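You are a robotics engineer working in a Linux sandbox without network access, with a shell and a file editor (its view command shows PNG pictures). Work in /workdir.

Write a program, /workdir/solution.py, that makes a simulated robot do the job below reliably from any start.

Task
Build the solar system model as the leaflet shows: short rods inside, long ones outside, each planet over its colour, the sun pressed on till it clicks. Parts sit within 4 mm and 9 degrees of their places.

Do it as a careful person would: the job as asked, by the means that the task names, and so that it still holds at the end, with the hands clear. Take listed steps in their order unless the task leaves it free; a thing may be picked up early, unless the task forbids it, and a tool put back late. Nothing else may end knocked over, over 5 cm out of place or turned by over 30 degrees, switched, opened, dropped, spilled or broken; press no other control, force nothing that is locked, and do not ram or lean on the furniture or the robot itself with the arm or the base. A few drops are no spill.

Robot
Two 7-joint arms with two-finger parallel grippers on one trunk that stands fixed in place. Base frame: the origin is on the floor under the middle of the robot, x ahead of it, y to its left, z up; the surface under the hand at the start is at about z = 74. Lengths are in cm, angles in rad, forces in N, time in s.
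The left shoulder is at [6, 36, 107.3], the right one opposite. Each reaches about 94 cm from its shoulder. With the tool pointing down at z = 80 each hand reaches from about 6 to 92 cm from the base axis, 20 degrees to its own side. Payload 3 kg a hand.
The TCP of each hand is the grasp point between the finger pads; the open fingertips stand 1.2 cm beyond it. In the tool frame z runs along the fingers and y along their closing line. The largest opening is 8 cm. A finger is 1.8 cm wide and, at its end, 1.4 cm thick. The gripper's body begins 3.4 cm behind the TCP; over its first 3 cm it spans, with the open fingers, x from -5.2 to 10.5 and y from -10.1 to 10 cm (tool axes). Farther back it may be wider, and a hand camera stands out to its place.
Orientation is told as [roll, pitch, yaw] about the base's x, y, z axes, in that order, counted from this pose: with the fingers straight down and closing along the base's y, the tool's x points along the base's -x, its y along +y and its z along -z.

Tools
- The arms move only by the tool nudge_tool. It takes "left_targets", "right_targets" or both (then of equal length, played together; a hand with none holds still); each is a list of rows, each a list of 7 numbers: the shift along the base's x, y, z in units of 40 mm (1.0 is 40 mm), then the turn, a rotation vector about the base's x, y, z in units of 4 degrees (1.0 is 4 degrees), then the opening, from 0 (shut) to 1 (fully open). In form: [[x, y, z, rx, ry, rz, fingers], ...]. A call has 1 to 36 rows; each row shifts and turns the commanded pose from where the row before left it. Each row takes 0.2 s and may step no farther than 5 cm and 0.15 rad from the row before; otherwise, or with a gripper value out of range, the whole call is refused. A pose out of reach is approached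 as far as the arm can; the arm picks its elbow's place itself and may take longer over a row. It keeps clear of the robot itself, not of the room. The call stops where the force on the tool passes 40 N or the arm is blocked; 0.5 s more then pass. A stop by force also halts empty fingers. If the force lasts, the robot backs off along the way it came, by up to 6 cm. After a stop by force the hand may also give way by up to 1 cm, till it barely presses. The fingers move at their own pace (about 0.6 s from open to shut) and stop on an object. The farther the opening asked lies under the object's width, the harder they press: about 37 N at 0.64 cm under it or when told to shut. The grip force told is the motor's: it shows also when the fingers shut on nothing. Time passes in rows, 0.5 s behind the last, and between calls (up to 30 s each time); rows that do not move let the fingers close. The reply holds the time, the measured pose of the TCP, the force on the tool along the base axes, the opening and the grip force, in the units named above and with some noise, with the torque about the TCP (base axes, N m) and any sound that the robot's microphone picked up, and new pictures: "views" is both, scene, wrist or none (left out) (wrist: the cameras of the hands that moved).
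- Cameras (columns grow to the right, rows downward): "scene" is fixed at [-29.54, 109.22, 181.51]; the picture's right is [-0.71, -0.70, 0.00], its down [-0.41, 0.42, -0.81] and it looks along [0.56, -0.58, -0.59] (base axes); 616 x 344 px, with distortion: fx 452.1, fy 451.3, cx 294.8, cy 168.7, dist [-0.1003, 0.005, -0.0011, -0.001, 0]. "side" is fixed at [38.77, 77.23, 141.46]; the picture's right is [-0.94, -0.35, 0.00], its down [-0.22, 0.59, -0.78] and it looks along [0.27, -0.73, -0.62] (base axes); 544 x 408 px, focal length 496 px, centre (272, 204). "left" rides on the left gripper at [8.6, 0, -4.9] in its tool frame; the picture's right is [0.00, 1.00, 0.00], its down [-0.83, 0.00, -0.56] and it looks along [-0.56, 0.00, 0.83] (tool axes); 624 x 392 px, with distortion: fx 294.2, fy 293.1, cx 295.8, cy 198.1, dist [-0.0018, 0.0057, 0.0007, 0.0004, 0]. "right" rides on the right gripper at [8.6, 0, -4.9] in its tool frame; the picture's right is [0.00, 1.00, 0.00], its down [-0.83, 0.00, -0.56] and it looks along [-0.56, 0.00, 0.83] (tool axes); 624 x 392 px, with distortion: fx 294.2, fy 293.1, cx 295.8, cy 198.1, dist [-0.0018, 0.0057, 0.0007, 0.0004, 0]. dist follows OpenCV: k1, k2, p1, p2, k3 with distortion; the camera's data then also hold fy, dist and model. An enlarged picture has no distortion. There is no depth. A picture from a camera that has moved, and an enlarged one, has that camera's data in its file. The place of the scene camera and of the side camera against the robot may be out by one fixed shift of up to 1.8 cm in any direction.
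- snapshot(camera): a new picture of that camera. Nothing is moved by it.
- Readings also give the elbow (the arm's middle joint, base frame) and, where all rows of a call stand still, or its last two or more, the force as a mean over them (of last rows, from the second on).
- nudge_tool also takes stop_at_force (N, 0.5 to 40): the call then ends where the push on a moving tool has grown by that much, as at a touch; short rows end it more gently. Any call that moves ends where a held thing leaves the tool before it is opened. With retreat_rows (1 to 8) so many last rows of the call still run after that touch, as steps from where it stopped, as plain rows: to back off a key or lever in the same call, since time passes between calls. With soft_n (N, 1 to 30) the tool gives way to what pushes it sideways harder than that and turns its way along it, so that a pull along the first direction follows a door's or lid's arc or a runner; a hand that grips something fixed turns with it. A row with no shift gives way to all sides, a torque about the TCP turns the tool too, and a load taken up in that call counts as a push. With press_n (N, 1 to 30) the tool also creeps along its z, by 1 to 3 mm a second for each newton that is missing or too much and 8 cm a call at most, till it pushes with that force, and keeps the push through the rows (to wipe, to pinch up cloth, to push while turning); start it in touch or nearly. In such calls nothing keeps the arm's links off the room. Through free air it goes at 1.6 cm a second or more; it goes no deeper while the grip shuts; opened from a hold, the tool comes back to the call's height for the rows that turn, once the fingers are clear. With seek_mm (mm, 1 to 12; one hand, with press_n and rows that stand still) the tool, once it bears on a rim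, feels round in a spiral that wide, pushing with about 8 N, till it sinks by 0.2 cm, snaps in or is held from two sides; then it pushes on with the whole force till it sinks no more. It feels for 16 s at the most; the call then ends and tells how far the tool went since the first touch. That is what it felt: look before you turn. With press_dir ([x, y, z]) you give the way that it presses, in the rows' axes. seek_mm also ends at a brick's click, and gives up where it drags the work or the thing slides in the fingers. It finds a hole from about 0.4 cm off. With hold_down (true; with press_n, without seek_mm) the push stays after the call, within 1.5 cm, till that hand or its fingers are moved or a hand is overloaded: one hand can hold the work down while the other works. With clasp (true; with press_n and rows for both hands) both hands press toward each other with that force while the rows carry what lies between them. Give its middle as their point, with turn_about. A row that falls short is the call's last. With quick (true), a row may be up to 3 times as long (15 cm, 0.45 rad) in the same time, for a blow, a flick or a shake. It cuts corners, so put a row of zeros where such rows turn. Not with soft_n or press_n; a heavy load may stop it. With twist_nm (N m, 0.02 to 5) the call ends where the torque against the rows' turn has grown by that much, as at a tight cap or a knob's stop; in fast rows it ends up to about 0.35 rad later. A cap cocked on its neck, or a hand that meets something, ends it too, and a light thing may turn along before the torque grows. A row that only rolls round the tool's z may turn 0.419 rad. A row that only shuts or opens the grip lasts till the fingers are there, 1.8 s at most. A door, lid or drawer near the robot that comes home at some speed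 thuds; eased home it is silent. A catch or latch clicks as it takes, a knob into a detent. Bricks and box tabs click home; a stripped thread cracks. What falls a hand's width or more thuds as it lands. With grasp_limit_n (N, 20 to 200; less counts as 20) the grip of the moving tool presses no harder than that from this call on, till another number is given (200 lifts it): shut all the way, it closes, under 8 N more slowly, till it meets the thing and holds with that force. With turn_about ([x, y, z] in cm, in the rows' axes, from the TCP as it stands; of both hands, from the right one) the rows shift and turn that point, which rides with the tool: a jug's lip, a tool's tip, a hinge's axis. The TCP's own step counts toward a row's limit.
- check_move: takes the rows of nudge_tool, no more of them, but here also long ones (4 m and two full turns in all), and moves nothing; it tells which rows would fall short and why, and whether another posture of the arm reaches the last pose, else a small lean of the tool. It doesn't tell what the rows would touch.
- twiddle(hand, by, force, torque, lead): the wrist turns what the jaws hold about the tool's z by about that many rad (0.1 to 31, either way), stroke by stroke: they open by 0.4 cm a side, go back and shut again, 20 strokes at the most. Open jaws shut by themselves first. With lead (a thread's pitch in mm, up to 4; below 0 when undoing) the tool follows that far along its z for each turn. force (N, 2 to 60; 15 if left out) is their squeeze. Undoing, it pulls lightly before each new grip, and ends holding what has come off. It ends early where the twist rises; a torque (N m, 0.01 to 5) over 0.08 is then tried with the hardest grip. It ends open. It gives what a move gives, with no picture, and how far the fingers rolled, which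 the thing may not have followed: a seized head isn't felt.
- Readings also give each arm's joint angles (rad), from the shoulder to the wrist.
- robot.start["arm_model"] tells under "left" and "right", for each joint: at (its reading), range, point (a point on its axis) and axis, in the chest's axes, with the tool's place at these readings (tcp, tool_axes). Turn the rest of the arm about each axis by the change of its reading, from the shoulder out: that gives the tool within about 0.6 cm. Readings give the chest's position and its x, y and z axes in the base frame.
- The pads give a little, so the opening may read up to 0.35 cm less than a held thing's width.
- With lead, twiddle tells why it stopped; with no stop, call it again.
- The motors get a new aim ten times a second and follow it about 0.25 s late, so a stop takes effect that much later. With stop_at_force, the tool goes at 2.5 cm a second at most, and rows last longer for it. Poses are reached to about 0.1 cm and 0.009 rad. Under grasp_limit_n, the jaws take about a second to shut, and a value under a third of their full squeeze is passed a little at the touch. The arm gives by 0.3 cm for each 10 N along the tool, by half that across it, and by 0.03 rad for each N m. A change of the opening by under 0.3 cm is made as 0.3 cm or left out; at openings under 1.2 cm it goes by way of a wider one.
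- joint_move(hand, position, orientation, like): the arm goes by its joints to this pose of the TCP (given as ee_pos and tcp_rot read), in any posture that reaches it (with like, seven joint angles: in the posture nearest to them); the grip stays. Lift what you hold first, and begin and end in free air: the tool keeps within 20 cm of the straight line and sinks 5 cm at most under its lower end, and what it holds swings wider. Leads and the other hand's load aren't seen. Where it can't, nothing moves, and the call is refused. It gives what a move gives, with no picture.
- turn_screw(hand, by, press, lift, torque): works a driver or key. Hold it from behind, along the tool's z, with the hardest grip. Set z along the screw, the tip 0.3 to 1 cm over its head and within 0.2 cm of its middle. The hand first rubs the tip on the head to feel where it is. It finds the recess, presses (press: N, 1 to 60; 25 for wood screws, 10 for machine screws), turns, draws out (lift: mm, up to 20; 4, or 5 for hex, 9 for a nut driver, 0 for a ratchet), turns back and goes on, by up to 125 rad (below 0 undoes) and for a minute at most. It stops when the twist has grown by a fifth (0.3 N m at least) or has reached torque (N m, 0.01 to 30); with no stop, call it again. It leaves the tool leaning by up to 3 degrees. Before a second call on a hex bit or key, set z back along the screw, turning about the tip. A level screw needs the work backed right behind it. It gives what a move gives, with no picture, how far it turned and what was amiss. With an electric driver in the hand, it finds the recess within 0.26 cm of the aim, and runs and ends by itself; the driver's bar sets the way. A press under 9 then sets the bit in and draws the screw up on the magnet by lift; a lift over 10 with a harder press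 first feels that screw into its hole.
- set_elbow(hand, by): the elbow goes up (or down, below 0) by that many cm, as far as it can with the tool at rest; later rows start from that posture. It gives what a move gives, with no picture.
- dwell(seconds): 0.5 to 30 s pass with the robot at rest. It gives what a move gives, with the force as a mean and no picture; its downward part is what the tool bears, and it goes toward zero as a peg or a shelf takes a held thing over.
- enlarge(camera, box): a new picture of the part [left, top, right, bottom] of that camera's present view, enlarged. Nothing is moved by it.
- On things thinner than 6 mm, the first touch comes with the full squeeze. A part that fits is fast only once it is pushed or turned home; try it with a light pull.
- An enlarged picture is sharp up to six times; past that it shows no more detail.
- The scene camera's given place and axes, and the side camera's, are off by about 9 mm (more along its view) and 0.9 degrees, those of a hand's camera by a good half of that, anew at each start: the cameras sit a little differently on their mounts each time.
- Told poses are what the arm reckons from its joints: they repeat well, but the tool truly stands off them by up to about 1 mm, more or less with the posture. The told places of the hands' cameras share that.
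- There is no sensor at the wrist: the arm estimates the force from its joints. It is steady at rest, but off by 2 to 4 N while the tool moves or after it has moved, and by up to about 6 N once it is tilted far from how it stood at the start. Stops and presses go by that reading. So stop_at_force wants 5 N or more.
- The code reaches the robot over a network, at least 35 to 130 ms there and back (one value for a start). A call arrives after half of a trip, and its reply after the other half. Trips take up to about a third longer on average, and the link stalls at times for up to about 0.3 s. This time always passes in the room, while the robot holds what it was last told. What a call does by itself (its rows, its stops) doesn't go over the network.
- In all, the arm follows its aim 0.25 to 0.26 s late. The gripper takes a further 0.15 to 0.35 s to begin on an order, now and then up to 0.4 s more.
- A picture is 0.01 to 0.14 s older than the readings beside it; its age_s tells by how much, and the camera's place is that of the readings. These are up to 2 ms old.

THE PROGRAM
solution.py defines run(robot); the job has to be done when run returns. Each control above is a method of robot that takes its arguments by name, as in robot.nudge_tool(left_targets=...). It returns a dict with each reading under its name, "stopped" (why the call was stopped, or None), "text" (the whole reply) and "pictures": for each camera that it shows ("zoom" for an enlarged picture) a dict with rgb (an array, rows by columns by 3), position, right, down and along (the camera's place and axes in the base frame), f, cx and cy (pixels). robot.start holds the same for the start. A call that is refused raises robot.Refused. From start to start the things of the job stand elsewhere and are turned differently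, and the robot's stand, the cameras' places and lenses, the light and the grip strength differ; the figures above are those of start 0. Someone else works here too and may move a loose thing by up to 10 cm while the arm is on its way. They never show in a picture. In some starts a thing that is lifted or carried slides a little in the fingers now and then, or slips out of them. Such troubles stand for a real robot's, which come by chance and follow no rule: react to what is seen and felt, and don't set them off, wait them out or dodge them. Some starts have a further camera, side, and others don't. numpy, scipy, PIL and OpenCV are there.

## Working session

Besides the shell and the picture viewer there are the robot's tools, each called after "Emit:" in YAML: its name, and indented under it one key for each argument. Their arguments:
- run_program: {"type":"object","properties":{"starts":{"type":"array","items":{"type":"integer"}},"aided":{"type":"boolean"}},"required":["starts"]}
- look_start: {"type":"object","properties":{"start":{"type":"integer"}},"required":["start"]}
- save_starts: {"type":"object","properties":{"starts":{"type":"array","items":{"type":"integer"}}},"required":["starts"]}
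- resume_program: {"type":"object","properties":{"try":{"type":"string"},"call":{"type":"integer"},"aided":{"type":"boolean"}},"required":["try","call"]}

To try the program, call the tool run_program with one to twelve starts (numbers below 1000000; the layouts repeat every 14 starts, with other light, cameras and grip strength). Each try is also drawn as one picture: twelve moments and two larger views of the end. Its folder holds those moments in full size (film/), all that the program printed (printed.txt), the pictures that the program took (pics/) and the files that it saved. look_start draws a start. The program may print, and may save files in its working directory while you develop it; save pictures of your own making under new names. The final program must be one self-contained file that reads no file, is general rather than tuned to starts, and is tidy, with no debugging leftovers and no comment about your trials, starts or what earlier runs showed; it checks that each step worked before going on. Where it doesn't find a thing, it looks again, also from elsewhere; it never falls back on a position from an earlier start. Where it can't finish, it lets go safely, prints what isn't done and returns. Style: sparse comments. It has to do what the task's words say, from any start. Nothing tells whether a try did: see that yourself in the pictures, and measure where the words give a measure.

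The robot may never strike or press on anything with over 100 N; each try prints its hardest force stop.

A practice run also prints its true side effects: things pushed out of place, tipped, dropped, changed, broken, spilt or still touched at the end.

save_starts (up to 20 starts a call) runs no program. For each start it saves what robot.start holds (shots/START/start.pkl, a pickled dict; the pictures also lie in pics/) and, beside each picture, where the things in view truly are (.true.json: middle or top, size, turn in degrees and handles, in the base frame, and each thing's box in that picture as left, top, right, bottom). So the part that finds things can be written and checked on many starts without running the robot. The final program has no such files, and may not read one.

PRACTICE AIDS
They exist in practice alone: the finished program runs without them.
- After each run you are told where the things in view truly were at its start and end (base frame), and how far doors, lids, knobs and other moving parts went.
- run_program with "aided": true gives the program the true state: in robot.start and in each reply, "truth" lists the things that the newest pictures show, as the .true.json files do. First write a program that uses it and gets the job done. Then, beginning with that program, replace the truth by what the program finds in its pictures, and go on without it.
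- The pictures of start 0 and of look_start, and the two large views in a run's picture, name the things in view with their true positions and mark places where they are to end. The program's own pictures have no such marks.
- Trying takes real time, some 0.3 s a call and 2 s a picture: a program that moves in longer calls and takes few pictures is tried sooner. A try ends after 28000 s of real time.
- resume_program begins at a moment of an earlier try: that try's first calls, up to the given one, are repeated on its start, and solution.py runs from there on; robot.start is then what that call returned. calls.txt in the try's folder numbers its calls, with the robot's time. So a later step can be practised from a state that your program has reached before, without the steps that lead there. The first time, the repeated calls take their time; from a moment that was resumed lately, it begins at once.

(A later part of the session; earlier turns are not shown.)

```bash
cd /workdir; cat src/i_plan.py src/f_parts.py
```

```text
# ---------------------------------------------------------------- choosing a hand and how it leans

ATTITUDES = attitude(*grid(np.arange(-180, 180, 7.5), np.arange(-50, 81, 5.0)).T)
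LOOK_HEIGHT = 4.5


def clearance(table, pos, rot, width, balls):
    """For each pose, the gripper's least distance from the balls, the ground and the leaflet behind the base."""
    rim = np.c_[table.base[:3] - 0.9 * UP + (BASE_R - 0.8) * ring(72), np.full(72, 0.9)]
    balls = np.r_[balls, rim]
    balls = balls[dist(balls[:, None, :3], pos[::4]).min(1) < 24]
    local = (balls[:, :3] - pos[:, None]) @ rot
    gap = (gripper_gap(local, width) - balls[:, 3]).min(1, initial=9)
    own = gripper_points(width, 3)
    points = pos[:, None] + own @ rot.transpose(0, 2, 1)
    over = points[..., 2] - table.ground(points) + np.where(own[:, 2] > -2.3, 2.0, -0.2)
    before = table.base[0] + BASE_R + 2 + 0.3 * (points[..., 2] - table.level) - points[..., 0]
    return np.minimum(gap, np.minimum(over, before).min(1))


def tips_lift(table, pos, rot, width, floor=-np.inf):
    """How much higher the tool has to be for its fingertips to stay off the ground."""
    tips = grid([-0.9, 0.9], np.outer([-1, 1], [width / 2 - 0.8, width / 2 + 1.4]).ravel(), [1.2])
    tips = pos[..., None, :] + tips @ np.swapaxes(rot, -1, -2)
    ground = table.ground(tips[..., None, :] + 0.4 * ring(4)).max(-1)
    return np.maximum(np.maximum(ground, floor) + 0.1 - tips[..., 2], 0).max(-1)


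def screened(eyes, target, radius, balls):
    """Whether something bulky stands between each eye and a ball of that radius at target."""
    balls = balls[balls[:, 3] > 0.6]
    way = (target - eyes)[..., None, :]
    share = np.maximum(((balls[:, :3] - eyes[..., None, :]) * way).sum(-1) / dist(way) ** 2, 0)
    miss = dist(eyes[..., None, :] + share[..., None] * way, balls[:, :3])
    return ((miss < balls[:, 3] + share * radius) & (share < 1 - radius / dist(way))).any(-1)


def nest_floor(part, middle):
    return -np.inf if part.is_rod else middle[2] - part.radius + 0.15


@dataclass
class Plan:
    cost: float
    arm: Arm
    part: Part
    spot: Spot
    take: np.ndarray
    leave: np.ndarray
    early: float
    axis: np.ndarray
    grip: float


class Planner:
    """Weighs the attitudes of each hand for taking a part and for leaving it at a spot."""

    def __init__(self, table, arms, shunned, gone=()):
        self.table, self.arms, self.shunned, self.gone, self.known = table, arms, shunned, gone, {}
        upright = [about(2, np.radians(np.arange(0, 360, 7.5))) @ turn(swing(arm.hold[1], UP)) for arm in arms if arm.held]
        self.rots = np.concatenate([ATTITUDES] + upright)
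        self.leans = np.round(np.degrees(np.arctan2(self.rots[:, 2, 0], -self.rots[:, 2, 2])))

    def costs(self, arm, part, middle, axis, grip, opening):
        """The cost of each attitude for holding the part at that pose, for a hand that comes straight down."""
        point = middle + grip * axis
        key = (arm.side, part, opening, *np.round(point, 2), *np.round(axis, 2))
            square = np.abs(self.rots[:, :, 1] @ axis) < (0.08 if part.is_rod or part.name == "Saturn" else 2)
            self.known[key] = np.full(len(self.rots), np.inf)
            if square.any():
                self.known[key][square] = self.weigh(arm, part, point, self.rots[square], nest_floor(part, middle), opening)
        return self.known[key] + ((self.leans - 25) / 35) ** 2 + 8 * self.rots[:, 2, 1] ** 2

    def weigh(self, arm, part, point, rots, floor, opening):
        pos = point - rots @ POCKET
        lift = tips_lift(self.table, pos, rots, opening, floor)
        pos = pos + lift[:, None] * UP
        cost, _, wrist = arm.posture(pos, rots)
        cost += 4 * lift ** 2 + np.where(lift > (1.1 if part.is_rod else 0.8), np.inf, 0)
        ok = np.isfinite(cost)
        if ok.any():
            balls = self.table.balls(part, *self.gone)
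            others = balls[dist(balls[:, :2], point[:2]) > 0.45]
            gap = np.minimum((dist(wrist[ok, None], balls[:, :3]) - balls[:, 3]).min(1), wrist[ok, 2] - self.table.level) - 7
            for height in np.linspace(0, LOOK_HEIGHT, 4):
                gap = np.minimum(gap, clearance(self.table, pos[ok] + height * UP, rots[ok], opening, others))
            cost[ok] += np.where(gap > 0.15, 2.5 / np.maximum(gap, 0.15) ** 1.3, np.inf)
        for side, place, rot in self.shunned:
            if side == arm.side and dist(place[:2], point[:2]) < 1:
                cost += 1.5 + 6 * (np.einsum("nij,ij->n", rots, rot) > 2.8)
        return cost + max(-arm.sign * point[1] - 25, 0) / 3

    def take_costs(self, arm, part, pos, axis, grip):
        eyes = pos + grip * axis + LOOK_HEIGHT * UP + self.rots @ arm.mount[0]
        blind = screened(eyes, pos, 0.8 * part.radius, self.table.balls(part, *self.gone))
        crosswise = 25 * (self.rots[:, :, 1] @ part.pinched) ** 2 if part.doubtful and part.pinched is not None else 0
        return self.costs(arm, part, pos, axis, grip, part.width + GAPE) + 8 * blind + crosswise

    def leave_costs(self, arm, part, spot, grip):
        """Also how far over its seat the part is let go: a crowded place is left early, once the part is guided."""
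        seat, depth = spot.seat(part), spot.depth(part)
        choices = np.array([0.15, depth - 0.6] if depth > 1 and spot.kind != "pin" else [0.0])
        if part.is_rod and depth:
            choices = choices[part.drop + grip - depth + choices > 1.6]
        cost = np.array([self.costs(arm, part, seat + early * UP, spot.axis, grip, part.width + LOOSE)
                         + 1.5 * (early > 0.2) for early in choices])
        return cost.min(0), choices[cost.argmin(0)]

    def grips(self, part):
        """Plans for taking hold of a part and leaving it where it is."""
        costs = [(arm, self.take_costs(arm, part, part.pos, UP, part.grip)) for arm in self.arms]
        return [Plan(cost[k], arm, part, part.spot, self.rots[k], self.rots[k], 0.0, UP, part.grip)
                for arm, cost in costs for k in cost.argsort()[:3] if np.isfinite(cost[k])]

    def plans(self, part, spot, pos=None, axis=None):
        """The best plans of each hand, from where the part is or from the pose given."""
        for arm in self.arms:
            if arm.held is part and pos is None:
                return self.pair(arm, part, spot, part.axis, arm.grip, arm.rot[None], np.zeros(1))
        pos, axis = (part.pos, part.axis) if pos is None else (pos, axis)
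        holds = [(axis, part.grip)]
        if part.is_rod and abs(axis[2]) < 0.9:
            holds = [(way, share * part.grip) for way in (axis, -axis) for share in (1, 0.5, 0)]
        return [plan for arm in self.arms if max(dist(pos, arm.shoulder), dist(spot.top, arm.shoulder)) < 96
                for way, grip in holds for plan in
                self.pair(arm, part, spot, way, grip, self.rots, self.take_costs(arm, part, pos, way, grip) + dist(pos, spot.top) / 12)]

    def pair(self, arm, part, spot, axis, grip, takes, take):
        """For each lean at the taking, the best pair of attitudes that brings the part to the spot as it has to be there."""
        i = np.flatnonzero(np.isfinite(take))
        if not len(i):
            return []
        leave, early = self.leave_costs(arm, part, spot, grip)
        j, rots = np.flatnonzero(np.isfinite(leave)), self.rots
        tilt = np.degrees(np.arccos(np.clip((axis @ takes[i]) @ (spot.axis @ rots[j]).T, -1, 1)))
        on_flat, least = part.leeway
        if spot.nests(part):
            most = 180 if arm.held is part else max(angle(axis, UP) - 20, 0 if part.spot else least + 10)
            extra = np.where((tilt > least) & (tilt < most), np.maximum(tilt - 60, 0) / 5, np.inf)
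        else:
            extra = np.where(tilt < (on_flat if spot.kind == "flat" else 4.5), tilt / 2.5, np.inf)
        total = take[i, None] + leave[j] + extra + (angle(takes[i, None, :, 1], rots[j, :, 1]) / 150) ** 2
        found = []
        for lean in np.unique(self.leans[i]) if len(j) else ():
            rows = np.flatnonzero(self.leans[i] == lean)
            row, col = np.unravel_index(total[rows].argmin(), (len(rows), len(j)))
            found.append(Plan(total[rows[row], col], arm, part, spot, takes[i[rows[row]]], rots[j[col]], early[j[col]], axis, grip))
        return [plan for plan in found if np.isfinite(plan.cost)]

    def free_mouths(self, part, near):
        free = [s for s in self.table.holders + self.table.sockets if self.table.part_at(s) in (None, part)]
        return sorted(free, key=lambda s: dist(s.top, near))[:5]

    def by_way_of(self, part, spots, goals, price=3, dead_end=40):
        """Moves to the spots, each with the cost of the best move from there to one of the goals."""
        moves = []
        for spot in spots:
            first = self.plans(part, spot)
            then = [m.cost for goal in goals if first for m in self.plans(part, goal, spot.seat(part), spot.axis)]
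            moves += [replace(m, cost=m.cost + min(then, default=dead_end) + price) for m in first]
        return [m for m in moves if np.isfinite(m.cost)]

    def next_moves(self, parts, goal):
        """Moves that bring one of the parts to the goal, or on its way there."""
        table = self.table
        moves = [m for p in parts if p.is_rod or p.true_axis for m in self.plans(p, goal)]
        if min((m.cost for m in moves), default=np.inf) < 20:
            return moves
        part = min(parts, key=lambda p: dist(p.pos, goal.top) + p.tilt)
        upright = part.true_axis and part.tilt < 5
        nears = [np.r_[table.base[0] - 12, 0.3 * table.base[1], table.base[2]]] + [part.pos] * int(not upright)
        spots = [s for near in nears for s in (self.free_mouths(part, near) if part.is_rod else table.flat_spots(part, near, 5))]
        spots = [s for s in dict.fromkeys(spots) if s is not goal and not (upright and dist(s.seat(part), part.pos) < 1)]
        moves += self.by_way_of(part, spots, [goal])
        if part.is_rod and not moves:
            # A rod that cannot be raised from where it lies is laid down where it can.
            flats = [s for way in LEVEL_WAYS[::12] for s in table.flat_spots(part, part.pos, 2, way)]
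            moves += self.by_way_of(part, flats, spots[:3])
        if not part.is_rod and not upright:
            moves += self.by_way_of(part, self.free_mouths(part, part.pos), [], 5)
        return moves

    def spots_aside(self, part, away):
        table = self.table
        spots = [s for s in table.holders if not table.part_at(s) and dist(s.top[:2], away[:2]) > HAND_ROOM]
        spots = spots[:4] if part.is_rod or not part.true_axis else []
        spots += table.flat_spots(part, part.pos, 4, UP, away)
        if part.is_rod and part.tilt > 20:
            spots += [s for way in LEVEL_WAYS[::18] for s in table.flat_spots(part, part.pos, 2, way, away)]
        return spots

    def blocker(self, part, spots, fixed):
        """One of the fewest parts that have to make way before the part can go to one of the spots."""
        def enough(gone):
            planner = Planner(self.table, self.arms, self.shunned, gone)
            return any(planner.plans(part, spot) for spot in spots)

        gone = [p for p in self.table.parts if p.pos is not None and p not in fixed and p.spot is not self.table.pin
                and dist(p.pos, part.pos) < 22]
        if not enough(gone):
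            return None
        for other in sorted(gone, key=lambda p: (not self.table.rider(p), -dist(p.pos, part.pos))):
            rest = [p for p in gone if p is not other]
            if enough(rest):
                gone = rest
        return max(gone, key=lambda p: p.pos[2], default=None)


# ---------------------------------------------------------------- the parts and the table

@dataclass(eq=False)
class Part:
    """A rod or a ball. Its foot (lower end, or the flat with the hole) lies drop cm from its middle, against axis."""
    name: str
    radius: float
    drop: float
    tint: tuple = None
    depth: float = SOCKET_H
    pos: np.ndarray = None
    axis: np.ndarray = None
    spot: object = None
    inspected: bool = False
    true_axis: bool = True
    doubtful: bool = False
    last: np.ndarray = None
    skin: tuple = None
    pinched: np.ndarray = None

    @property
    def is_rod(self):
        return self.tint is None

    @property
    def foot(self):
        return self.pos - self.drop * self.axis

    @property
    def width(self):
        return 2 * (RING_R if self.name == "Saturn" else self.radius)

    @property
    def tilt(self):
        return angle(self.axis, UP)

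    @property
    def grip(self):
        """How far up the axis from the middle the fingers take it."""
        return self.drop - 0.8 if self.is_rod else -RING_DROP if self.name == "Saturn" else 0.0

    @property
    def leeway(self):
        """How far tilted it may be set on a flat place, and how far it has to be to lie in a mouth (degrees)."""
        if self.name == "Saturn":
            return 30, 114
        rim = np.degrees(np.arccos(min(self.drop / self.radius, 1)))
        return max(0.5 * rim, 4.5), rim + np.degrees(np.arcsin(min(RIM_R / self.radius, 1))) + 6

    def lose(self):
        self.pos, self.spot, self.last, self.inspected, self.doubtful = None, None, self.pos, False, not self.is_rod

    def balls(self, pos=None, axis=None):
        pos, axis = (self.pos, self.axis) if pos is None else (pos, axis)
        if self.is_rod:
            return chain(pos - (self.drop - 0.3) * axis, pos + (self.drop - 0.3) * axis, ROD_R + 0.05)
        body = np.r_[pos, self.radius][None]
        if self.name == "Saturn":
            return np.r_[body, np.c_[circle(pos - RING_DROP * axis, RING_R - 0.45, 20, axis).points, np.full(20, 0.5)]]
        return body


@dataclass(eq=False)
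class Spot:
    """Where a part can rest: a socket, holder, rod or pin with its top's middle, or a flat place."""
    kind: str
    top: np.ndarray
    index: int = None
    emptied: bool = False
    axis: np.ndarray = field(default_factory=UP.copy)

    @property
    def on_base(self):
        return self.kind in ("socket", "rod", "pin")

    def nests(self, part):
        """A ball lies in the mouth of a socket or holder at any tilt."""
        return self.kind in ("socket", "holder") and not part.is_rod

    def depth(self, part):
        return 0.0 if self.nests(part) else {"socket": SOCKET_H, "holder": HOLDER_H, "flat": 0.0}.get(self.kind, part.depth)

    def seat(self, part):
        """The part's middle when it rests here."""
        if self.axis[2] == 0:
            return self.top + UP * part.radius
        return self.top + UP * (np.sqrt(part.radius ** 2 - RIM_R ** 2) if self.nests(part) else part.drop - self.depth(part))


BANDED = ("Jupiter", "Saturn", "Uranus", "Neptune")
LEVEL_WAYS = ring(144)[:72]


def kit():
    """The sun, the planets and the rods. A tint is log(red/green), log(blue/green) and log(green), each against the mat's."""
    return [Part("the sun", 2.895, 2.7, (0.3, -0.9, -0.05), PIN_H),
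            Part("Mercury", 1.095, 0.8, (-0.2, 0.33, -0.2), 1.25), Part("Venus", 1.44, 1.25, (-0.08, -0.34, 0.15), 1.65),
            Part("Earth", 1.585, 1.4, (-0.88, 0.59, -0.17), 1.8), Part("Mars", 1.23, 1.05, (0.72, 0.1, -0.9), 1.45),
            Part("Jupiter", 2.555, 2.4, (0.055, 0.0, -0.05), 2.0), Part("Saturn", 1.995, 1.8, (-0.08, 0.0, 0.25), 2.0),
            Part("Uranus", 1.845, 1.65, (-0.88, 0.34, 0.15), 2.0), Part("Neptune", 1.74, 1.55, (-0.48, 1.18, -0.72), 2.0),
            *(Part(name, ROD_R, length / 2) for name, length in [("a short rod", SHORT)] * 4 + [("a long rod", LONG)] * 4)]


def tint_of(rgb):
    r, g, b = np.moveaxis(np.log(np.maximum(rgb, 0) + 10), -1, 0)
    return np.stack([r - g, b - g, g], -1)


def mat_tint(shot, base):
    points = base[:3] - BASE_H * UP + np.r_[ring(90) * (BASE_R + 3), ring(90) * (BASE_R + 6)]
    tints = tint_of(shot.colours(points[shot.inside(shot.project(points))]))
    warmth = tints[:, 0] - tints[:, 1]
    return np.median(tints[warmth > np.percentile(warmth, 85) - 0.12], 0)


class Table:
    """What is known of the work place."""
    STEP = 0.2

    def __init__(self, base, shots):
        self.base, self.parts, self.holders, self.pegs = base, kit(), [], np.zeros((0, 4))
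        self.pin = Spot("pin", base[:3] + (POST_H + PIN_H) * UP)
        self.sockets = [Spot("socket", foot + SOCKET_H * UP, k) for k, foot in enumerate(sockets(base))]
        self.rods = [Spot("rod", foot + (SHORT if k < 4 else LONG) * UP, k) for k, foot in enumerate(sockets(base))]
        self.level = base[2] - BASE_H - MAT_H
        self.corner = base[:2] - [32, 66]
        self.shape = (int(52 / self.STEP), int(132 / self.STEP))
        self.cells = self.corner + self.STEP * grid(*map(np.arange, self.shape))
        points = np.c_[self.cells, np.full(len(self.cells), self.level + MAT_H)]
        votes = 10.0 * (dist(self.cells, base[:2]) < BASE_R + 1)
        for shot in shots:
            off = dist(tint_of(shot.colours(points))[:, :2], shot.mat[:2])
            votes += np.where(off < 0.17, 1, -1) * (shot.inside(shot.project(points)) & ~hidden(shot, points))
        mat, box = (votes > 0).astype(np.uint8).reshape(self.shape), np.ones((41, 41), np.uint8)
        self.mat = cv2.morphologyEx(cv2.morphologyEx(mat, cv2.MORPH_CLOSE, box), cv2.MORPH_OPEN, box)

    def ground(self, points):
        cell = np.clip(np.round((points[..., :2] - self.corner) / self.STEP).astype(int), 0, np.subtract(self.shape, 1))
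        return np.where(dist(points[..., :2], self.base[:2]) < BASE_R, self.base[2],
                        self.level + MAT_H * self.mat[cell[..., 0], cell[..., 1]])

    def balls(self, *without):
        """All that stands on the table, as balls."""
        holders = [chain(h.top - 0.9 * UP, h.top - 1.5 * UP, HOLDER_R + 0.15) for h in self.holders]
        parts = [p.balls() for p in self.parts if p not in without and p.pos is not None]
        return np.concatenate([self.pegs] + holders + parts + [base_balls(self.base)])

    def load(self):
        """All that may hide the base's print."""
        return self.balls()[:-len(base_balls(self.base))] + [0, 0, 0, 0.1]

    def add_peg(self, foot):
        self.pegs = np.r_[self.pegs[dist(self.pegs[:, :2], foot[:2]) > 1], [[*foot[:2], self.level + MAT_H + 0.25, PEG_R]]]

    def free_view(self, target, radius, aside, part=None):
        """A way from the target to an eye that sees it at a slant, with nothing between."""
        ways = 19 * UP + aside * ring(12)
        return ways[(ways[:, 0] + 30 * screened(target + ways, target, radius, self.balls(part))).argmin()]

    def goal_of(self, ball):
        return ([self.pin] + self.rods)[self.parts.index(ball)]

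    def unclaimed(self, margin, without=None):
        """The cells that are clear of what is known to stand there."""
        balls = self.balls(without)
        free = np.ones(self.shape, np.uint8)
        for ball in balls[(balls[:, 2] - balls[:, 3] < self.base[2] + 0.5) & (balls[:, 3] != PEG_R)]:
            middle = np.round((ball[:2] - self.corner) / self.STEP).astype(int)
            cv2.circle(free, middle[::-1].tolist(), int((ball[3] + margin) / self.STEP), 0, -1)
        return free.ravel() > 0

    def part_at(self, spot):
        return next((p for p in self.parts if p.spot is spot), None)

    def move_base(self, base):
        for spot in [self.pin] + self.sockets + self.rods:
            spot.top = with_base(spot.top, self.base, base)
        for part in self.parts:
            if part.spot and part.spot.on_base:
                part.pos = with_base(part.pos, self.base, base)
        self.base = base

    def rider(self, part):
        """The planet that sits on this rod."""
        return self.part_at(self.rods[part.spot.index]) if part.is_rod and part.spot in self.sockets else None

    def flat_spots(self, part, near, count, axis=UP, away=None):
        """Free places well inside the mat or the plate, the nearest first. With away: on the mat, out of the way there."""
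        cells = grid(*(c + np.arange(0, n * self.STEP, 1.5) for c, n in zip(self.corner, self.shape)))
        ground, own = self.ground(cells), np.outer(np.linspace(-1, 1, 5), part.drop * axis[:2])
        even = (self.ground(cells[:, None, None] + own[:, None] + 3.0 * ring(12)[:, :2]) == ground[:, None, None]).all((1, 2))
        points = np.c_[cells, ground][even & (ground > self.level) & (cells[:, 0] < self.base[0] + 6)]
        balls = self.balls(part)
        free = (dist(points[:, None, None, :2] + own[:, None], balls[:, :2]) - balls[:, 3]).min((1, 2)) - part.width / 2
        cost = dist(points[:, :2], near[:2]) + 60 / np.maximum(free, 0.01) + 1e3 * (free < 1.5)
        if away is not None:
            room = max(HAND_ROOM, dist(part.pos[:2], away[:2]) + 7)
            cost += 1e3 * ((dist(points[:, :2], away[:2]) < room) | (points[:, 2] == self.base[2]))
        spots = []
        while len(spots) < count and cost.min() < 1e3:
            spots.append(Spot("flat", points[cost.argmin()], axis=axis))
            cost += 1e3 * (dist(points, spots[-1].top) < 6)
        return spots
```

```bash
cd /workdir; sed -n 1,420p src/j_build.py
```

```text
# ---------------------------------------------------------------- the job

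class Builder:
    def __init__(self, robot):
        self.robot = robot
        self.arms = [Arm(robot, "left"), Arm(robot, "right")]
        self.table, self.steps, self.done, self.given_up = None, [], [], []
        self.shunned, self.searches, self.rightings, self.clicked = [], Counter(), Counter(), False

    # ---- moving about

    def gap_along(self, arm, poses):
        """The least room that the hand and its load have on the way through the poses, and their lowest point."""
        positions, rotations = (np.concatenate(part) for part in zip(*arm.path(poses[1:], 0.8, poses[0])))
        balls = self.table.balls(arm.held)
        gap, low = clearance(self.table, positions, rotations, max(arm.width, arm.opening), balls).min(), positions[:, 2].min() - 1.5
        if arm.held:
            own = arm.held.balls(*arm.hold)
            points = positions[:, None] + own[:, :3] @ rotations.transpose(0, 2, 1)
            room = np.minimum((dist(points[:, :, None], balls[:, :3]) - balls[:, 3]).min(-1), points[..., 2] - self.table.ground(points))
            gap, low = min(gap, (room - own[:, 3]).min()), min(low, (points[..., 2] - own[:, 3]).min())
        return gap, low

    def routes(self, arm, pos, rot):
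        """Up as far as needed, across and down: straight, or by way of an easy place, or drawing in on the way up."""
        (p0, r0), lowest = arm.aim, max(arm.aim[0][2], pos[2])
        inward = unit(((p0 + pos) / 2 - arm.shoulder) * [1, 1, 0])
        easy = arm.shoulder + 62 * inward
        plumb = [(easy, turn(swing(r[:, 2], -UP)) @ r) for r in (r0, rot)]
        ways = [[], [(easy, attitude(np.degrees(np.arctan2(inward[1], inward[0])), 15))], [(easy, r0), (easy, rot)]]
        # A long twist is safest with the fingers straight down, where the wrist is well bent.
        ways.insert(0 if not arm.held and abs(arm.posture(pos, rot)[1][0, 6] - arm.joints[6]) > 1.9 else 2, plumb)
        floor = self.table.level + 6.5 * (dist(p0[:2], pos[:2]) > 3)
        for first in (p0, p0 - 4 * unit((p0 - arm.shoulder) * [1, 1, 0])):
            for between in ways:
                for height in np.arange(lowest, max(lowest, 104) + 0.1, 1.0):
                    level = [(np.r_[p[:2], height], r) for p, r in [(first, r0)] + between + [(pos, rot)]]
                    gap, low = self.gap_along(arm, level)
                    if gap > 1.0 and low > floor:
                        if first is p0 or self.gap_along(arm, [arm.aim, level[0]])[0] > 0.3:
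                            yield level[int(dist(level[0][0], p0) < 0.05):] + [(pos, rot)] * int(height > pos[2] + 0.05)
                        break

    def make_room(self, arm):
        for other in self.arms:
            if other is not arm and dist(other.pos, other.home[0]) > 1:
                self.travel(other, *other.home, False)

    def climb(self, arm):
        """Goes up into free air, with the wrist straightened if it is at its limits. Tells whether that worked."""
        high = np.r_[arm.pos[:2], self.table.level + 28]
        self.check(arm, arm.move(high, arm.rot))
        straight = turn(swing(arm.rot[:, 2], high - arm.elbow)) @ arm.rot
        if arm.pos[2] < high[2] - 4 and self.gap_along(arm, [arm.aim, (high, straight)])[0] > 0.3:
            self.check(arm, arm.move(high, straight))
        return arm.pos[2] > high[2] - 4

    def travel(self, arm, pos, rot, alone=True, again=True):
        if alone:
            self.make_room(arm)
        for poses in self.routes(arm, pos, rot):
            legs = arm.path(poses, 2.6 if arm.held else 4.0)
            if arm.can_follow(legs):
                return self.check(arm, arm.follow(legs), pos)
        if again and self.climb(arm):
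            arm.unwind()
            return self.travel(arm, pos, rot, alone, False)
        self.shunned.append((arm.side, pos, rot))
        raise Trouble(f"the {arm.side} hand has no way to {np.round(pos)}")

    def check(self, arm, reply, pos=None):
        if arm.held and (arm.width < arm.held.width - 0.8 or arm.width < 0.3):
            part, arm.held = arm.held, None
            part.lose()
            raise Trouble(f"{part.name} slipped from the fingers")
        if reply["stopped"] or pos is not None and dist(arm.pos, pos) > 0.6:
            raise Trouble(f"the {arm.side} hand fell short")

    def settle(self, arm, pos, rot):
        """Goes to the pose and takes up what is left of the way."""
        self.check(arm, arm.move(pos, rot, 1.2, stop_at_force=15), pos)
        for _ in range(2):
            if dist(arm.pos[:2], pos[:2]) > 0.05:
                self.check(arm, arm.shift((pos - arm.pos) * [0.8, 0.8, 0], free=False, stop_at_force=15))

    def sink(self, arm, z):
        """Straight down and slowly, till z or a touch."""
        stopped = arm.shift((z - arm.pos[2]) * UP, step=0.22, stop_at_force=12, free=False)["stopped"]
        self.check(arm, {"stopped": None})
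        return stopped

    def rise(self, arm, by):
        self.check(arm, arm.move(arm.pos + by * UP, arm.rot, 1.2))

    # ---- mapping the table

    def sweep(self, arm, further):
        arm.opening, shots = 8.0, []
        for x, y, heading in ((64, 48, -10), (73, 36, 0), (63, 22, 10), (72, 10, 15), (64, 0, 25)):
            arm.move([x + further, -arm.sign * y, 95], attitude(arm.sign * heading, 34), 4.0)
            shots.append(arm.look())
        return shots

    def look_at(self, target, way):
        """Brings a hand's camera to face the target from that way off it, or else from nearer by. Gives that arm."""
        for back in (0, 7, 14):
            for arm in sorted(self.arms, key=lambda arm: dist(arm.shoulder, target)):
                eye = target + way - back * unit((target - arm.shoulder) * [1, 1, 0])
                off = angle(ATTITUDES @ arm.mount[1][:, 2], target - eye)
                rots = ATTITUDES[off < 7]
                places = eye - rots @ arm.mount[0]
                cost = arm.strain(places, rots) + (angle(rots[:, :, 0], arm.rot[:, 0]) / 120) ** 2 + (off[off < 7] / 7) ** 2
                cost[clearance(self.table, places, rots, 8.0, self.table.balls()) < 2] = np.inf
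                if cost.min(initial=99) < 12 and not arm.held:
                    arm.opening = 8.0
                    with suppress(Trouble):
                        self.travel(arm, places[cost.argmin()], rots[cost.argmin()])
                        return arm
        raise Trouble(f"no camera gets to see {np.round(target)}")

    def survey(self):
        """Finds the base, sets the cameras right and maps the table."""
        for arm in self.arms:
            if arm.pos[2] < 100:
                arm.shift((100 - arm.pos[2]) * UP)
            arm.unwind()
        shots, bases = [], []
        for arm in self.arms:
            own, found = [], []
            for further in (0.0, 5.0, -5.0):
                own += self.sweep(arm, further)
                arm.fix = np.median([mount_from_pads(shot) for shot in own[-3:]], 0)
                found = [(shot, *find_base(shot.correct(arm.fix), TABLE_Z + MAT_H + BASE_H)) for shot in own]
                found = sorted((f for f in found if f[2] > 0.4), key=lambda f: dist(f[0].pos[:2], f[1][:2]))[:3]
                if found:
                    break
            arm.move(*arm.home, 4.0)
            if not found:
                raise Trouble("the base is not in sight")
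            arm.fix, seen = calibrate([f[0] for f in found], [f[1] for f in found])
            arm.mat = mat_tint(found[0][0], seen[0])
            for shot in own:
                shot.correct(arm.fix).mat = arm.mat
            shots.append(own)
            bases.append(seen.mean(0))
        base = np.r_[np.mean(bases, 0)[:3], bases[0][3] + np.sin(bases[1][3] - bases[0][3]) / 2]
        for arm, own, seen in zip(self.arms, shots, bases):
            arm.offset = (seen - base)[:3]
            for shot in own:
                shot.pos = shot.pos - arm.offset
        shots = shots[0] + shots[1]
        self.table = table = Table(base, shots)
        self.find_balls(shots)
        self.find_holders(shots)
        find_pegs(table, shots, table.unclaimed(0.3), 10)
        for part in table.parts:
            if part.pos is None:
                self.search(part)
            elif not part.is_rod and table.ground(part.pos) > table.level:
                # A ball may stand on a peg that does not show.
                table.add_peg(part.pos)

    def find_balls(self, shots):
        table = self.table
        found = [(score, pos, part) for part in table.parts[:9] for score, pos in
                 peaks(table, shots, part.drop + 0.05, lambda s, c: ball_score(s, part, c),
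                       table.unclaimed(0.6 * part.radius), 3, part.radius + 1)]
        for score, pos, part in sorted(found, key=lambda f: -f[0]):
            taken = any(dist(pos, p.pos) < 0.8 * (p.radius + part.radius) for p in table.parts if p.pos is not None)
            if score > 0.33 and part.pos is None and not taken:
                part.pos, part.axis = pos, UP

    def find_holders(self, shots):
        table = self.table
        allowed = table.unclaimed(0.7) & (table.ground(table.cells) < table.base[2])
        feet = [foot for score, foot in peaks(table, shots, 0, holder_score, allowed, 11) if score > 0.2]
        for foot in sorted(feet[:8], key=lambda foot: foot[1]) + feet[8:]:
            holder = Spot("holder", foot + HOLDER_H * UP)
            if len(table.holders) < 8 and self.read_spot(holder, (10, 0, 20)):
                table.holders.append(holder)

    def read_spot(self, spot, way):
        """Looks at a holder or socket at a slant and notes the rod in it. Tells whether the spot is there."""
        foot = spot.top - (HOLDER_H if spot.kind == "holder" else SOCKET_H) * UP
        with suppress(Trouble):
            arm = self.look_at(foot + 5 * UP, way)
            shot = arm.chart(foot + 5.3 * UP, 3.8)
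            if spot.kind == "holder":
                foot, score = measure_holder(shot, foot)
                if score < 0.3:
                    return False
                spot.top = foot + HOLDER_H * UP
            length = standing_rod(shot, foot)
            rods = [p for p in self.table.parts if p.is_rod and p.pos is None and 2 * p.drop == length]
            for rod in rods[:1]:
                rod.pos, rod.axis, rod.spot, rod.inspected = spot.seat(rod), UP, spot, True
            return True
        return False

    def find_base_again(self):
        table = self.table
        for aside in ((0, 0, 0), (-4, 8, 0), (-4, -8, 0)):
            arm = self.look_at(table.base[:3] + aside, 34 * UP)
            shot = arm.chart()
            base, share = fit_base(shot, table.base, table.load(), (7, 3.5, 2, 1.5))
            if share < 0.5:
                base, share = find_base(shot, table.base[2])
            if share > 0.4:
                table.move_base(base)
                return arm
        raise Trouble("the base is not in sight")

    def search(self, part):
        """Looks where the part was last seen, then around that place, then all over the table."""
        table, last = self.table, part.last
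        spots = table.holders + table.sockets if part.is_rod else [table.goal_of(part)]
        for spot in spots:
            near = last is not None and dist(spot.top[:2], last[:2]) < 2.5
            if not table.part_at(spot) and part.is_rod and (near or spot.kind == "holder" and not spot.emptied):
                self.read_spot(spot, table.free_view(spot.top + 3 * UP, 1.0, 10))
            elif near and not part.is_rod:
                part.pos, part.axis, part.spot = spot.seat(part), UP, spot
                with suppress(Trouble):
                    self.confirm(None, part)
            if part.pos is not None:
                return
        places = [] if last is None else [last + aside for aside in ((0, 0, 0), (-10, 8, 0), (4, -9, 0))]
        places += [table.base[:3] + [dx, dy, 0] for dy, dx in ((0, -14), (0, 8), (25, -14), (25, 6), (48, -8), (-25, -14), (-25, 6), (-48, -8))]
        slant = ((0, 0, 0), (-10, 8, 0), (-4, -12, 0), (8, 6, 0))[self.searches[part] % 4]
        for place in places:
            with suppress(Trouble):
                shot = self.look_at(np.r_[place[:2], table.level], 32 * UP + slant).chart()
                for _, part.pos, part.axis in loose_poses(table, shot, part)[:3]:
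                    with suppress(Trouble):
                        self.inspect(part)
                        self.searches[part] = 0
                        return
                    part.pos, part.last = None, last
        self.searches[part] += 1

    # ---- measuring

    def measure(self, arm, part, slack=0.6):
        """Measures a resting part from near by. Gives the picture."""
        shot = arm.chart(part.pos, max(part.drop, part.width / 2) + 1.2)
        if not part.is_rod:
            pos, score = measure_ball(shot, part, part.pos, 1.2, slack)
            if pos[2] < self.table.ground(pos) + part.drop - 0.4:
                pos = shot.on_level(shot.project(pos), self.table.ground(pos) + part.drop)
        elif part.tilt < 20:
            begin = part.spot.depth(part) + 0.6 if part.spot else 0
            pos, _, score = measure_rod(shot, part, part.pos + part.drop * UP, UP, begin, np.eye(6)[:2], [span_of(0.7, 0.04)] * 2)
            if 0.35 < score < 0.65 and part.spot in self.table.holders:
                # Seen end-on, a rod's top hardly shows against its holder.
                foot, fit = measure_holder(shot, part.foot)
                if fit > 0.4 and dist(foot[:2], pos[:2]) > 0.15:
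                    pos = foot + part.drop * UP
        else:
            basis = moves_in_plane(part.axis, unit(np.cross(UP, part.axis)))
            pos, part.axis, score = measure_rod(shot, part, part.pos + part.drop * part.axis, part.axis, 0, basis,
                                                [span_of(0.7 + 0.5 * slack, 0.1), span_of(0.6 + 0.3 * slack, 0.06), span_of(0.07 + 0.07 * slack, 0.014)])
        if score < (0.35 if part.is_rod else 0.45):
            part.lose()
            raise Trouble(f"{part.name} is not where it was")
        part.pos = pos
        if not part.is_rod:
            self.judge_axis(shot, part)
            part.skin = skin_of(shot, part, part.pos)
        return shot

    def judge_axis(self, shot, part):
        axis, way = axis_of(shot, part, part.pos, part.axis), unit(part.pos - shot.pos)
        nested = part.spot is not None and part.spot.nests(part)
        part.doubtful &= axis is None
        if axis is None:
            axis = UP if not nested and (part.axis @ way > 0.7 or not part.inspected) else part.axis
        part.true_axis = angle(axis, UP) < 5 and not nested
        part.axis = UP if part.true_axis else axis
        height = part.spot.seat(part)[2] if part.spot else self.table.ground(part.pos) + (part.drop if part.true_axis else part.radius)
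        if way[2] < -0.7 and abs(height - part.pos[2]) < 0.4:
            part.pos = part.pos + way * (height - part.pos[2]) / way[2]

    def inspect(self, part):
        """Looks straight down on a ball, for its hole; on a loose rod also from the side, for its slope."""
        part.inspected, table = False, self.table
        if part.is_rod and part.tilt < 20:
            self.measure(self.look_at(part.pos, table.free_view(part.pos, 1.0, 11)), part)
        else:
            first = self.measure(self.look_at(part.pos, 25 * UP), part, 2.1)
            find_pegs(table, [first], dist(table.cells, part.pos[:2]) < part.width / 2 + 3, 2)
        if part.is_rod and part.tilt > 20:
            ways = 19 * UP + np.outer([11, -11], unit(np.cross(UP, part.axis)))
            way = ways[(ways[:, 0] + 30 * screened(part.pos + ways, part.pos, 2.0, table.balls(part))).argmin()]
            shot = self.look_at(part.pos, way).chart(part.pos, part.drop + 2)
            basis = moves_in_plane(part.axis, unit(np.cross(np.cross(part.axis, first.pos - part.pos), part.axis)))
            pos, axis, score = measure_rod(shot, part, part.pos + part.drop * part.axis, part.axis, 0, basis,
                                           [span_of(0.6, 0.15), 1.2 + span_of(2.2, 0.1), span_of(0.6, 0.02)])
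            if score < 0.3:
                part.lose()
                raise Trouble(f"{part.name} does not show from the side")
            ends = pos + np.outer([-part.drop, part.drop], axis)
            if np.abs(ends[:, 2] - table.ground(pos) - ROD_R).max() < 0.3:
                ends = first.on_level(first.project(ends), table.ground(pos) + ROD_R)
            part.pos, part.axis = ends.mean(0), unit(ends[1] - ends[0])
        part.inspected = True

    def measure_held(self, arm):
        """Measures where a ball sits in the fingers, and how it has rolled there."""
        part = arm.held
        shot = arm.look(part.pos, part.width / 2 + 0.9)
        axis = arm.rot @ arm.hold[1]
        way = unit(part.pos - shot.pos)
        pos, score = measure_ball(shot, part, part.pos, 1.0, 0, unit(way * [1, 1, 0]) + 0.2 * way, axis if part.tilt < 20 else None)
        if score < 0.3:
            raise Trouble(f"{part.name} does not show in the fingers")
        roll, fit = roll_of(shot, part, pos, arm.skin[0] @ arm.rot.T, arm.skin[1])
        if fit > 0.45 and angle(roll @ axis, axis) > 3:
            axis, arm.skin = roll @ axis, (arm.skin[0] @ (roll @ arm.rot).T @ arm.rot, arm.skin[1])
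        seen = axis_of(shot, part, pos, axis)
        if seen is not None and angle(seen, axis) > 5:
            axis = seen
        arm.keep(pos, axis)

    def show(self, arm, rot, radius):
        """Holds the part out over the table, in sight of the other hand. Gives that hand's picture."""
        other, table, part = next(a for a in self.arms if a is not arm), self.table, arm.held
        place = np.r_[table.base[0] - 9, 0.5 * table.base[1], table.level + 22]
        self.travel(arm, place - rot @ POCKET, rot)
        eye = attitude(-90 * other.sign, -48)
        other.opening = 8.0
        self.travel(other, place - eye @ ((32 if part.is_rod else 26) * other.mount[1][:, 2] + other.mount[0]), eye, False)
        shot = other.chart(part.pos - arm.offset, radius)
        shot.pos = shot.pos + arm.offset
        return shot

    def examine(self, arm):
        """Lets the other hand's camera see how a rod stands in the fingers, or where a ball's hole is."""
        part = arm.held
        if part.is_rod:
            shot = self.show(arm, attitude(0, 20), part.drop + 2)
            basis = moves_in_plane(part.axis, np.cross(arm.rot[:, 1], part.axis))
            pos, axis, score = measure_rod(shot, part, part.foot, -part.axis, 2.2, basis,
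                                           [span_of(1.8, 0.15), span_of(2.4, 0.08), span_of(0.4, 0.02)])
            if score > 0.4:
                arm.keep(pos, -axis)
            part.doubtful = False
            return
        with suppress(Trouble):
            self.measure_held(arm)
        for heading, lean in ((-90, -65), (-90, 0), (90, 40)):
            shot = self.show(arm, attitude(heading * arm.sign, lean), part.width / 2 + 1.5)
            pos, score = measure_ball(shot, part, part.pos, 1.2, 0.3)
            hole, contrast = hole_of(shot, part, pos)
            part.true_axis = score > 0.3 and contrast > 0.35
            if part.true_axis:
                arm.keep(part.pos, -hole if angle(-hole, part.axis) > 8 else part.axis)
                break
        # A hole that shows nowhere lies under a finger: the ball is set down and taken crosswise.
        part.doubtful = not part.true_axis

    def base_in_view(self, arm):
        """The base as this arm reckons it from where it stands, or None."""
        shift = np.r_[arm.offset, 0]
        base, share = fit_base(arm.look(), self.table.base + shift, self.table.load() + shift, (7, 3.5, 2, 1.5))
        return base if share > 0.4 else None

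    def sight(self, arm, spot):
        """The spot as this arm reckons it from where it stands."""
        guess = spot.top + arm.offset
        if spot.kind == "flat" or unit(guess - arm.pos - arm.rot @ arm.mount[0])[2] > -0.55 or (arm.rot @ arm.mount[1])[2, 2] > -0.55:
            return replace(spot, top=guess)
        if spot.kind == "holder":
            x, share = fit_edges([arm.look()], lambda x, s: holder_outline(x, 40), guess - HOLDER_H * UP, [0.15, 0.15, 0.03],
                                 (4, 2, 1.5), arm.held.balls())
            return replace(spot, top=x + HOLDER_H * UP if share > 0.3 else guess)
        base = self.base_in_view(arm)
        if base is not None:
            return replace(spot, top=with_base(spot.top, self.table.base, base))
        before = spot.top
        self.find_base_again()
        if dist(spot.top, before) > 0.3:
            raise Trouble("the base has moved")
        self.make_room(arm)
        return replace(spot, top=spot.top + arm.offset)

    def confirm(self, arm, part):
        """Checks that the part rests in its seat, from elsewhere if the view is not free."""
        table, spot = self.table, part.spot
        seat = part.pos = spot.seat(part)
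        target = seat + part.grip * UP
        eye = arm and Shot(arm, arm.lens, True)
        if (not arm or screened(eye.pos, target, part.radius + 0.2, table.balls(part))
                or angle(target - eye.pos, eye.rot[:, 2]) > 28 or part.is_rod and not 15 < angle(eye.pos - target, UP) < 55):
            arm = self.look_at(target, table.free_view(target, part.radius + 0.4, 8, part))
        shot = self.measure(arm, part, 0.9)
        off = part.pos - seat
        if dist(off[:2]) > (0.5 if part.is_rod else 0.8) or not -0.7 < off[2] < 0.45:
            part.spot, part.true_axis = None, part.is_rod
            if part.is_rod or dist(off[:2]) > 0.8 or off[2] < 0:
                part.lose()
            raise Trouble(f"{part.name} is not seated")
        if part.is_rod:
            part.pos = seat
        elif spot.kind == "rod":
            # How far the rod leans is told against the base's print in the same view.
            base = self.base_in_view(arm) if dist(off[:2]) > 0.15 else None
            seen = seat if base is None else with_base(seat, table.base, base) - arm.offset
            part.pos = seat + shot.on_level(shot.project(part.pos), seen[2]) - seen

    # ---- handling

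    def take_pose(self, plan, pos):
        part, rot = plan.part, plan.take
        axis = part.axis * np.sign(part.axis @ plan.axis)
        if part.is_rod:
            rot = turn(swing(rot[:, 1], rot[:, 1] - (rot[:, 1] @ axis) * axis)) @ rot
        hold = pos + plan.grip * axis - rot @ POCKET
        lift = tips_lift(self.table, hold - plan.arm.offset, rot, part.width + GAPE, nest_floor(part, pos - plan.arm.offset))
```

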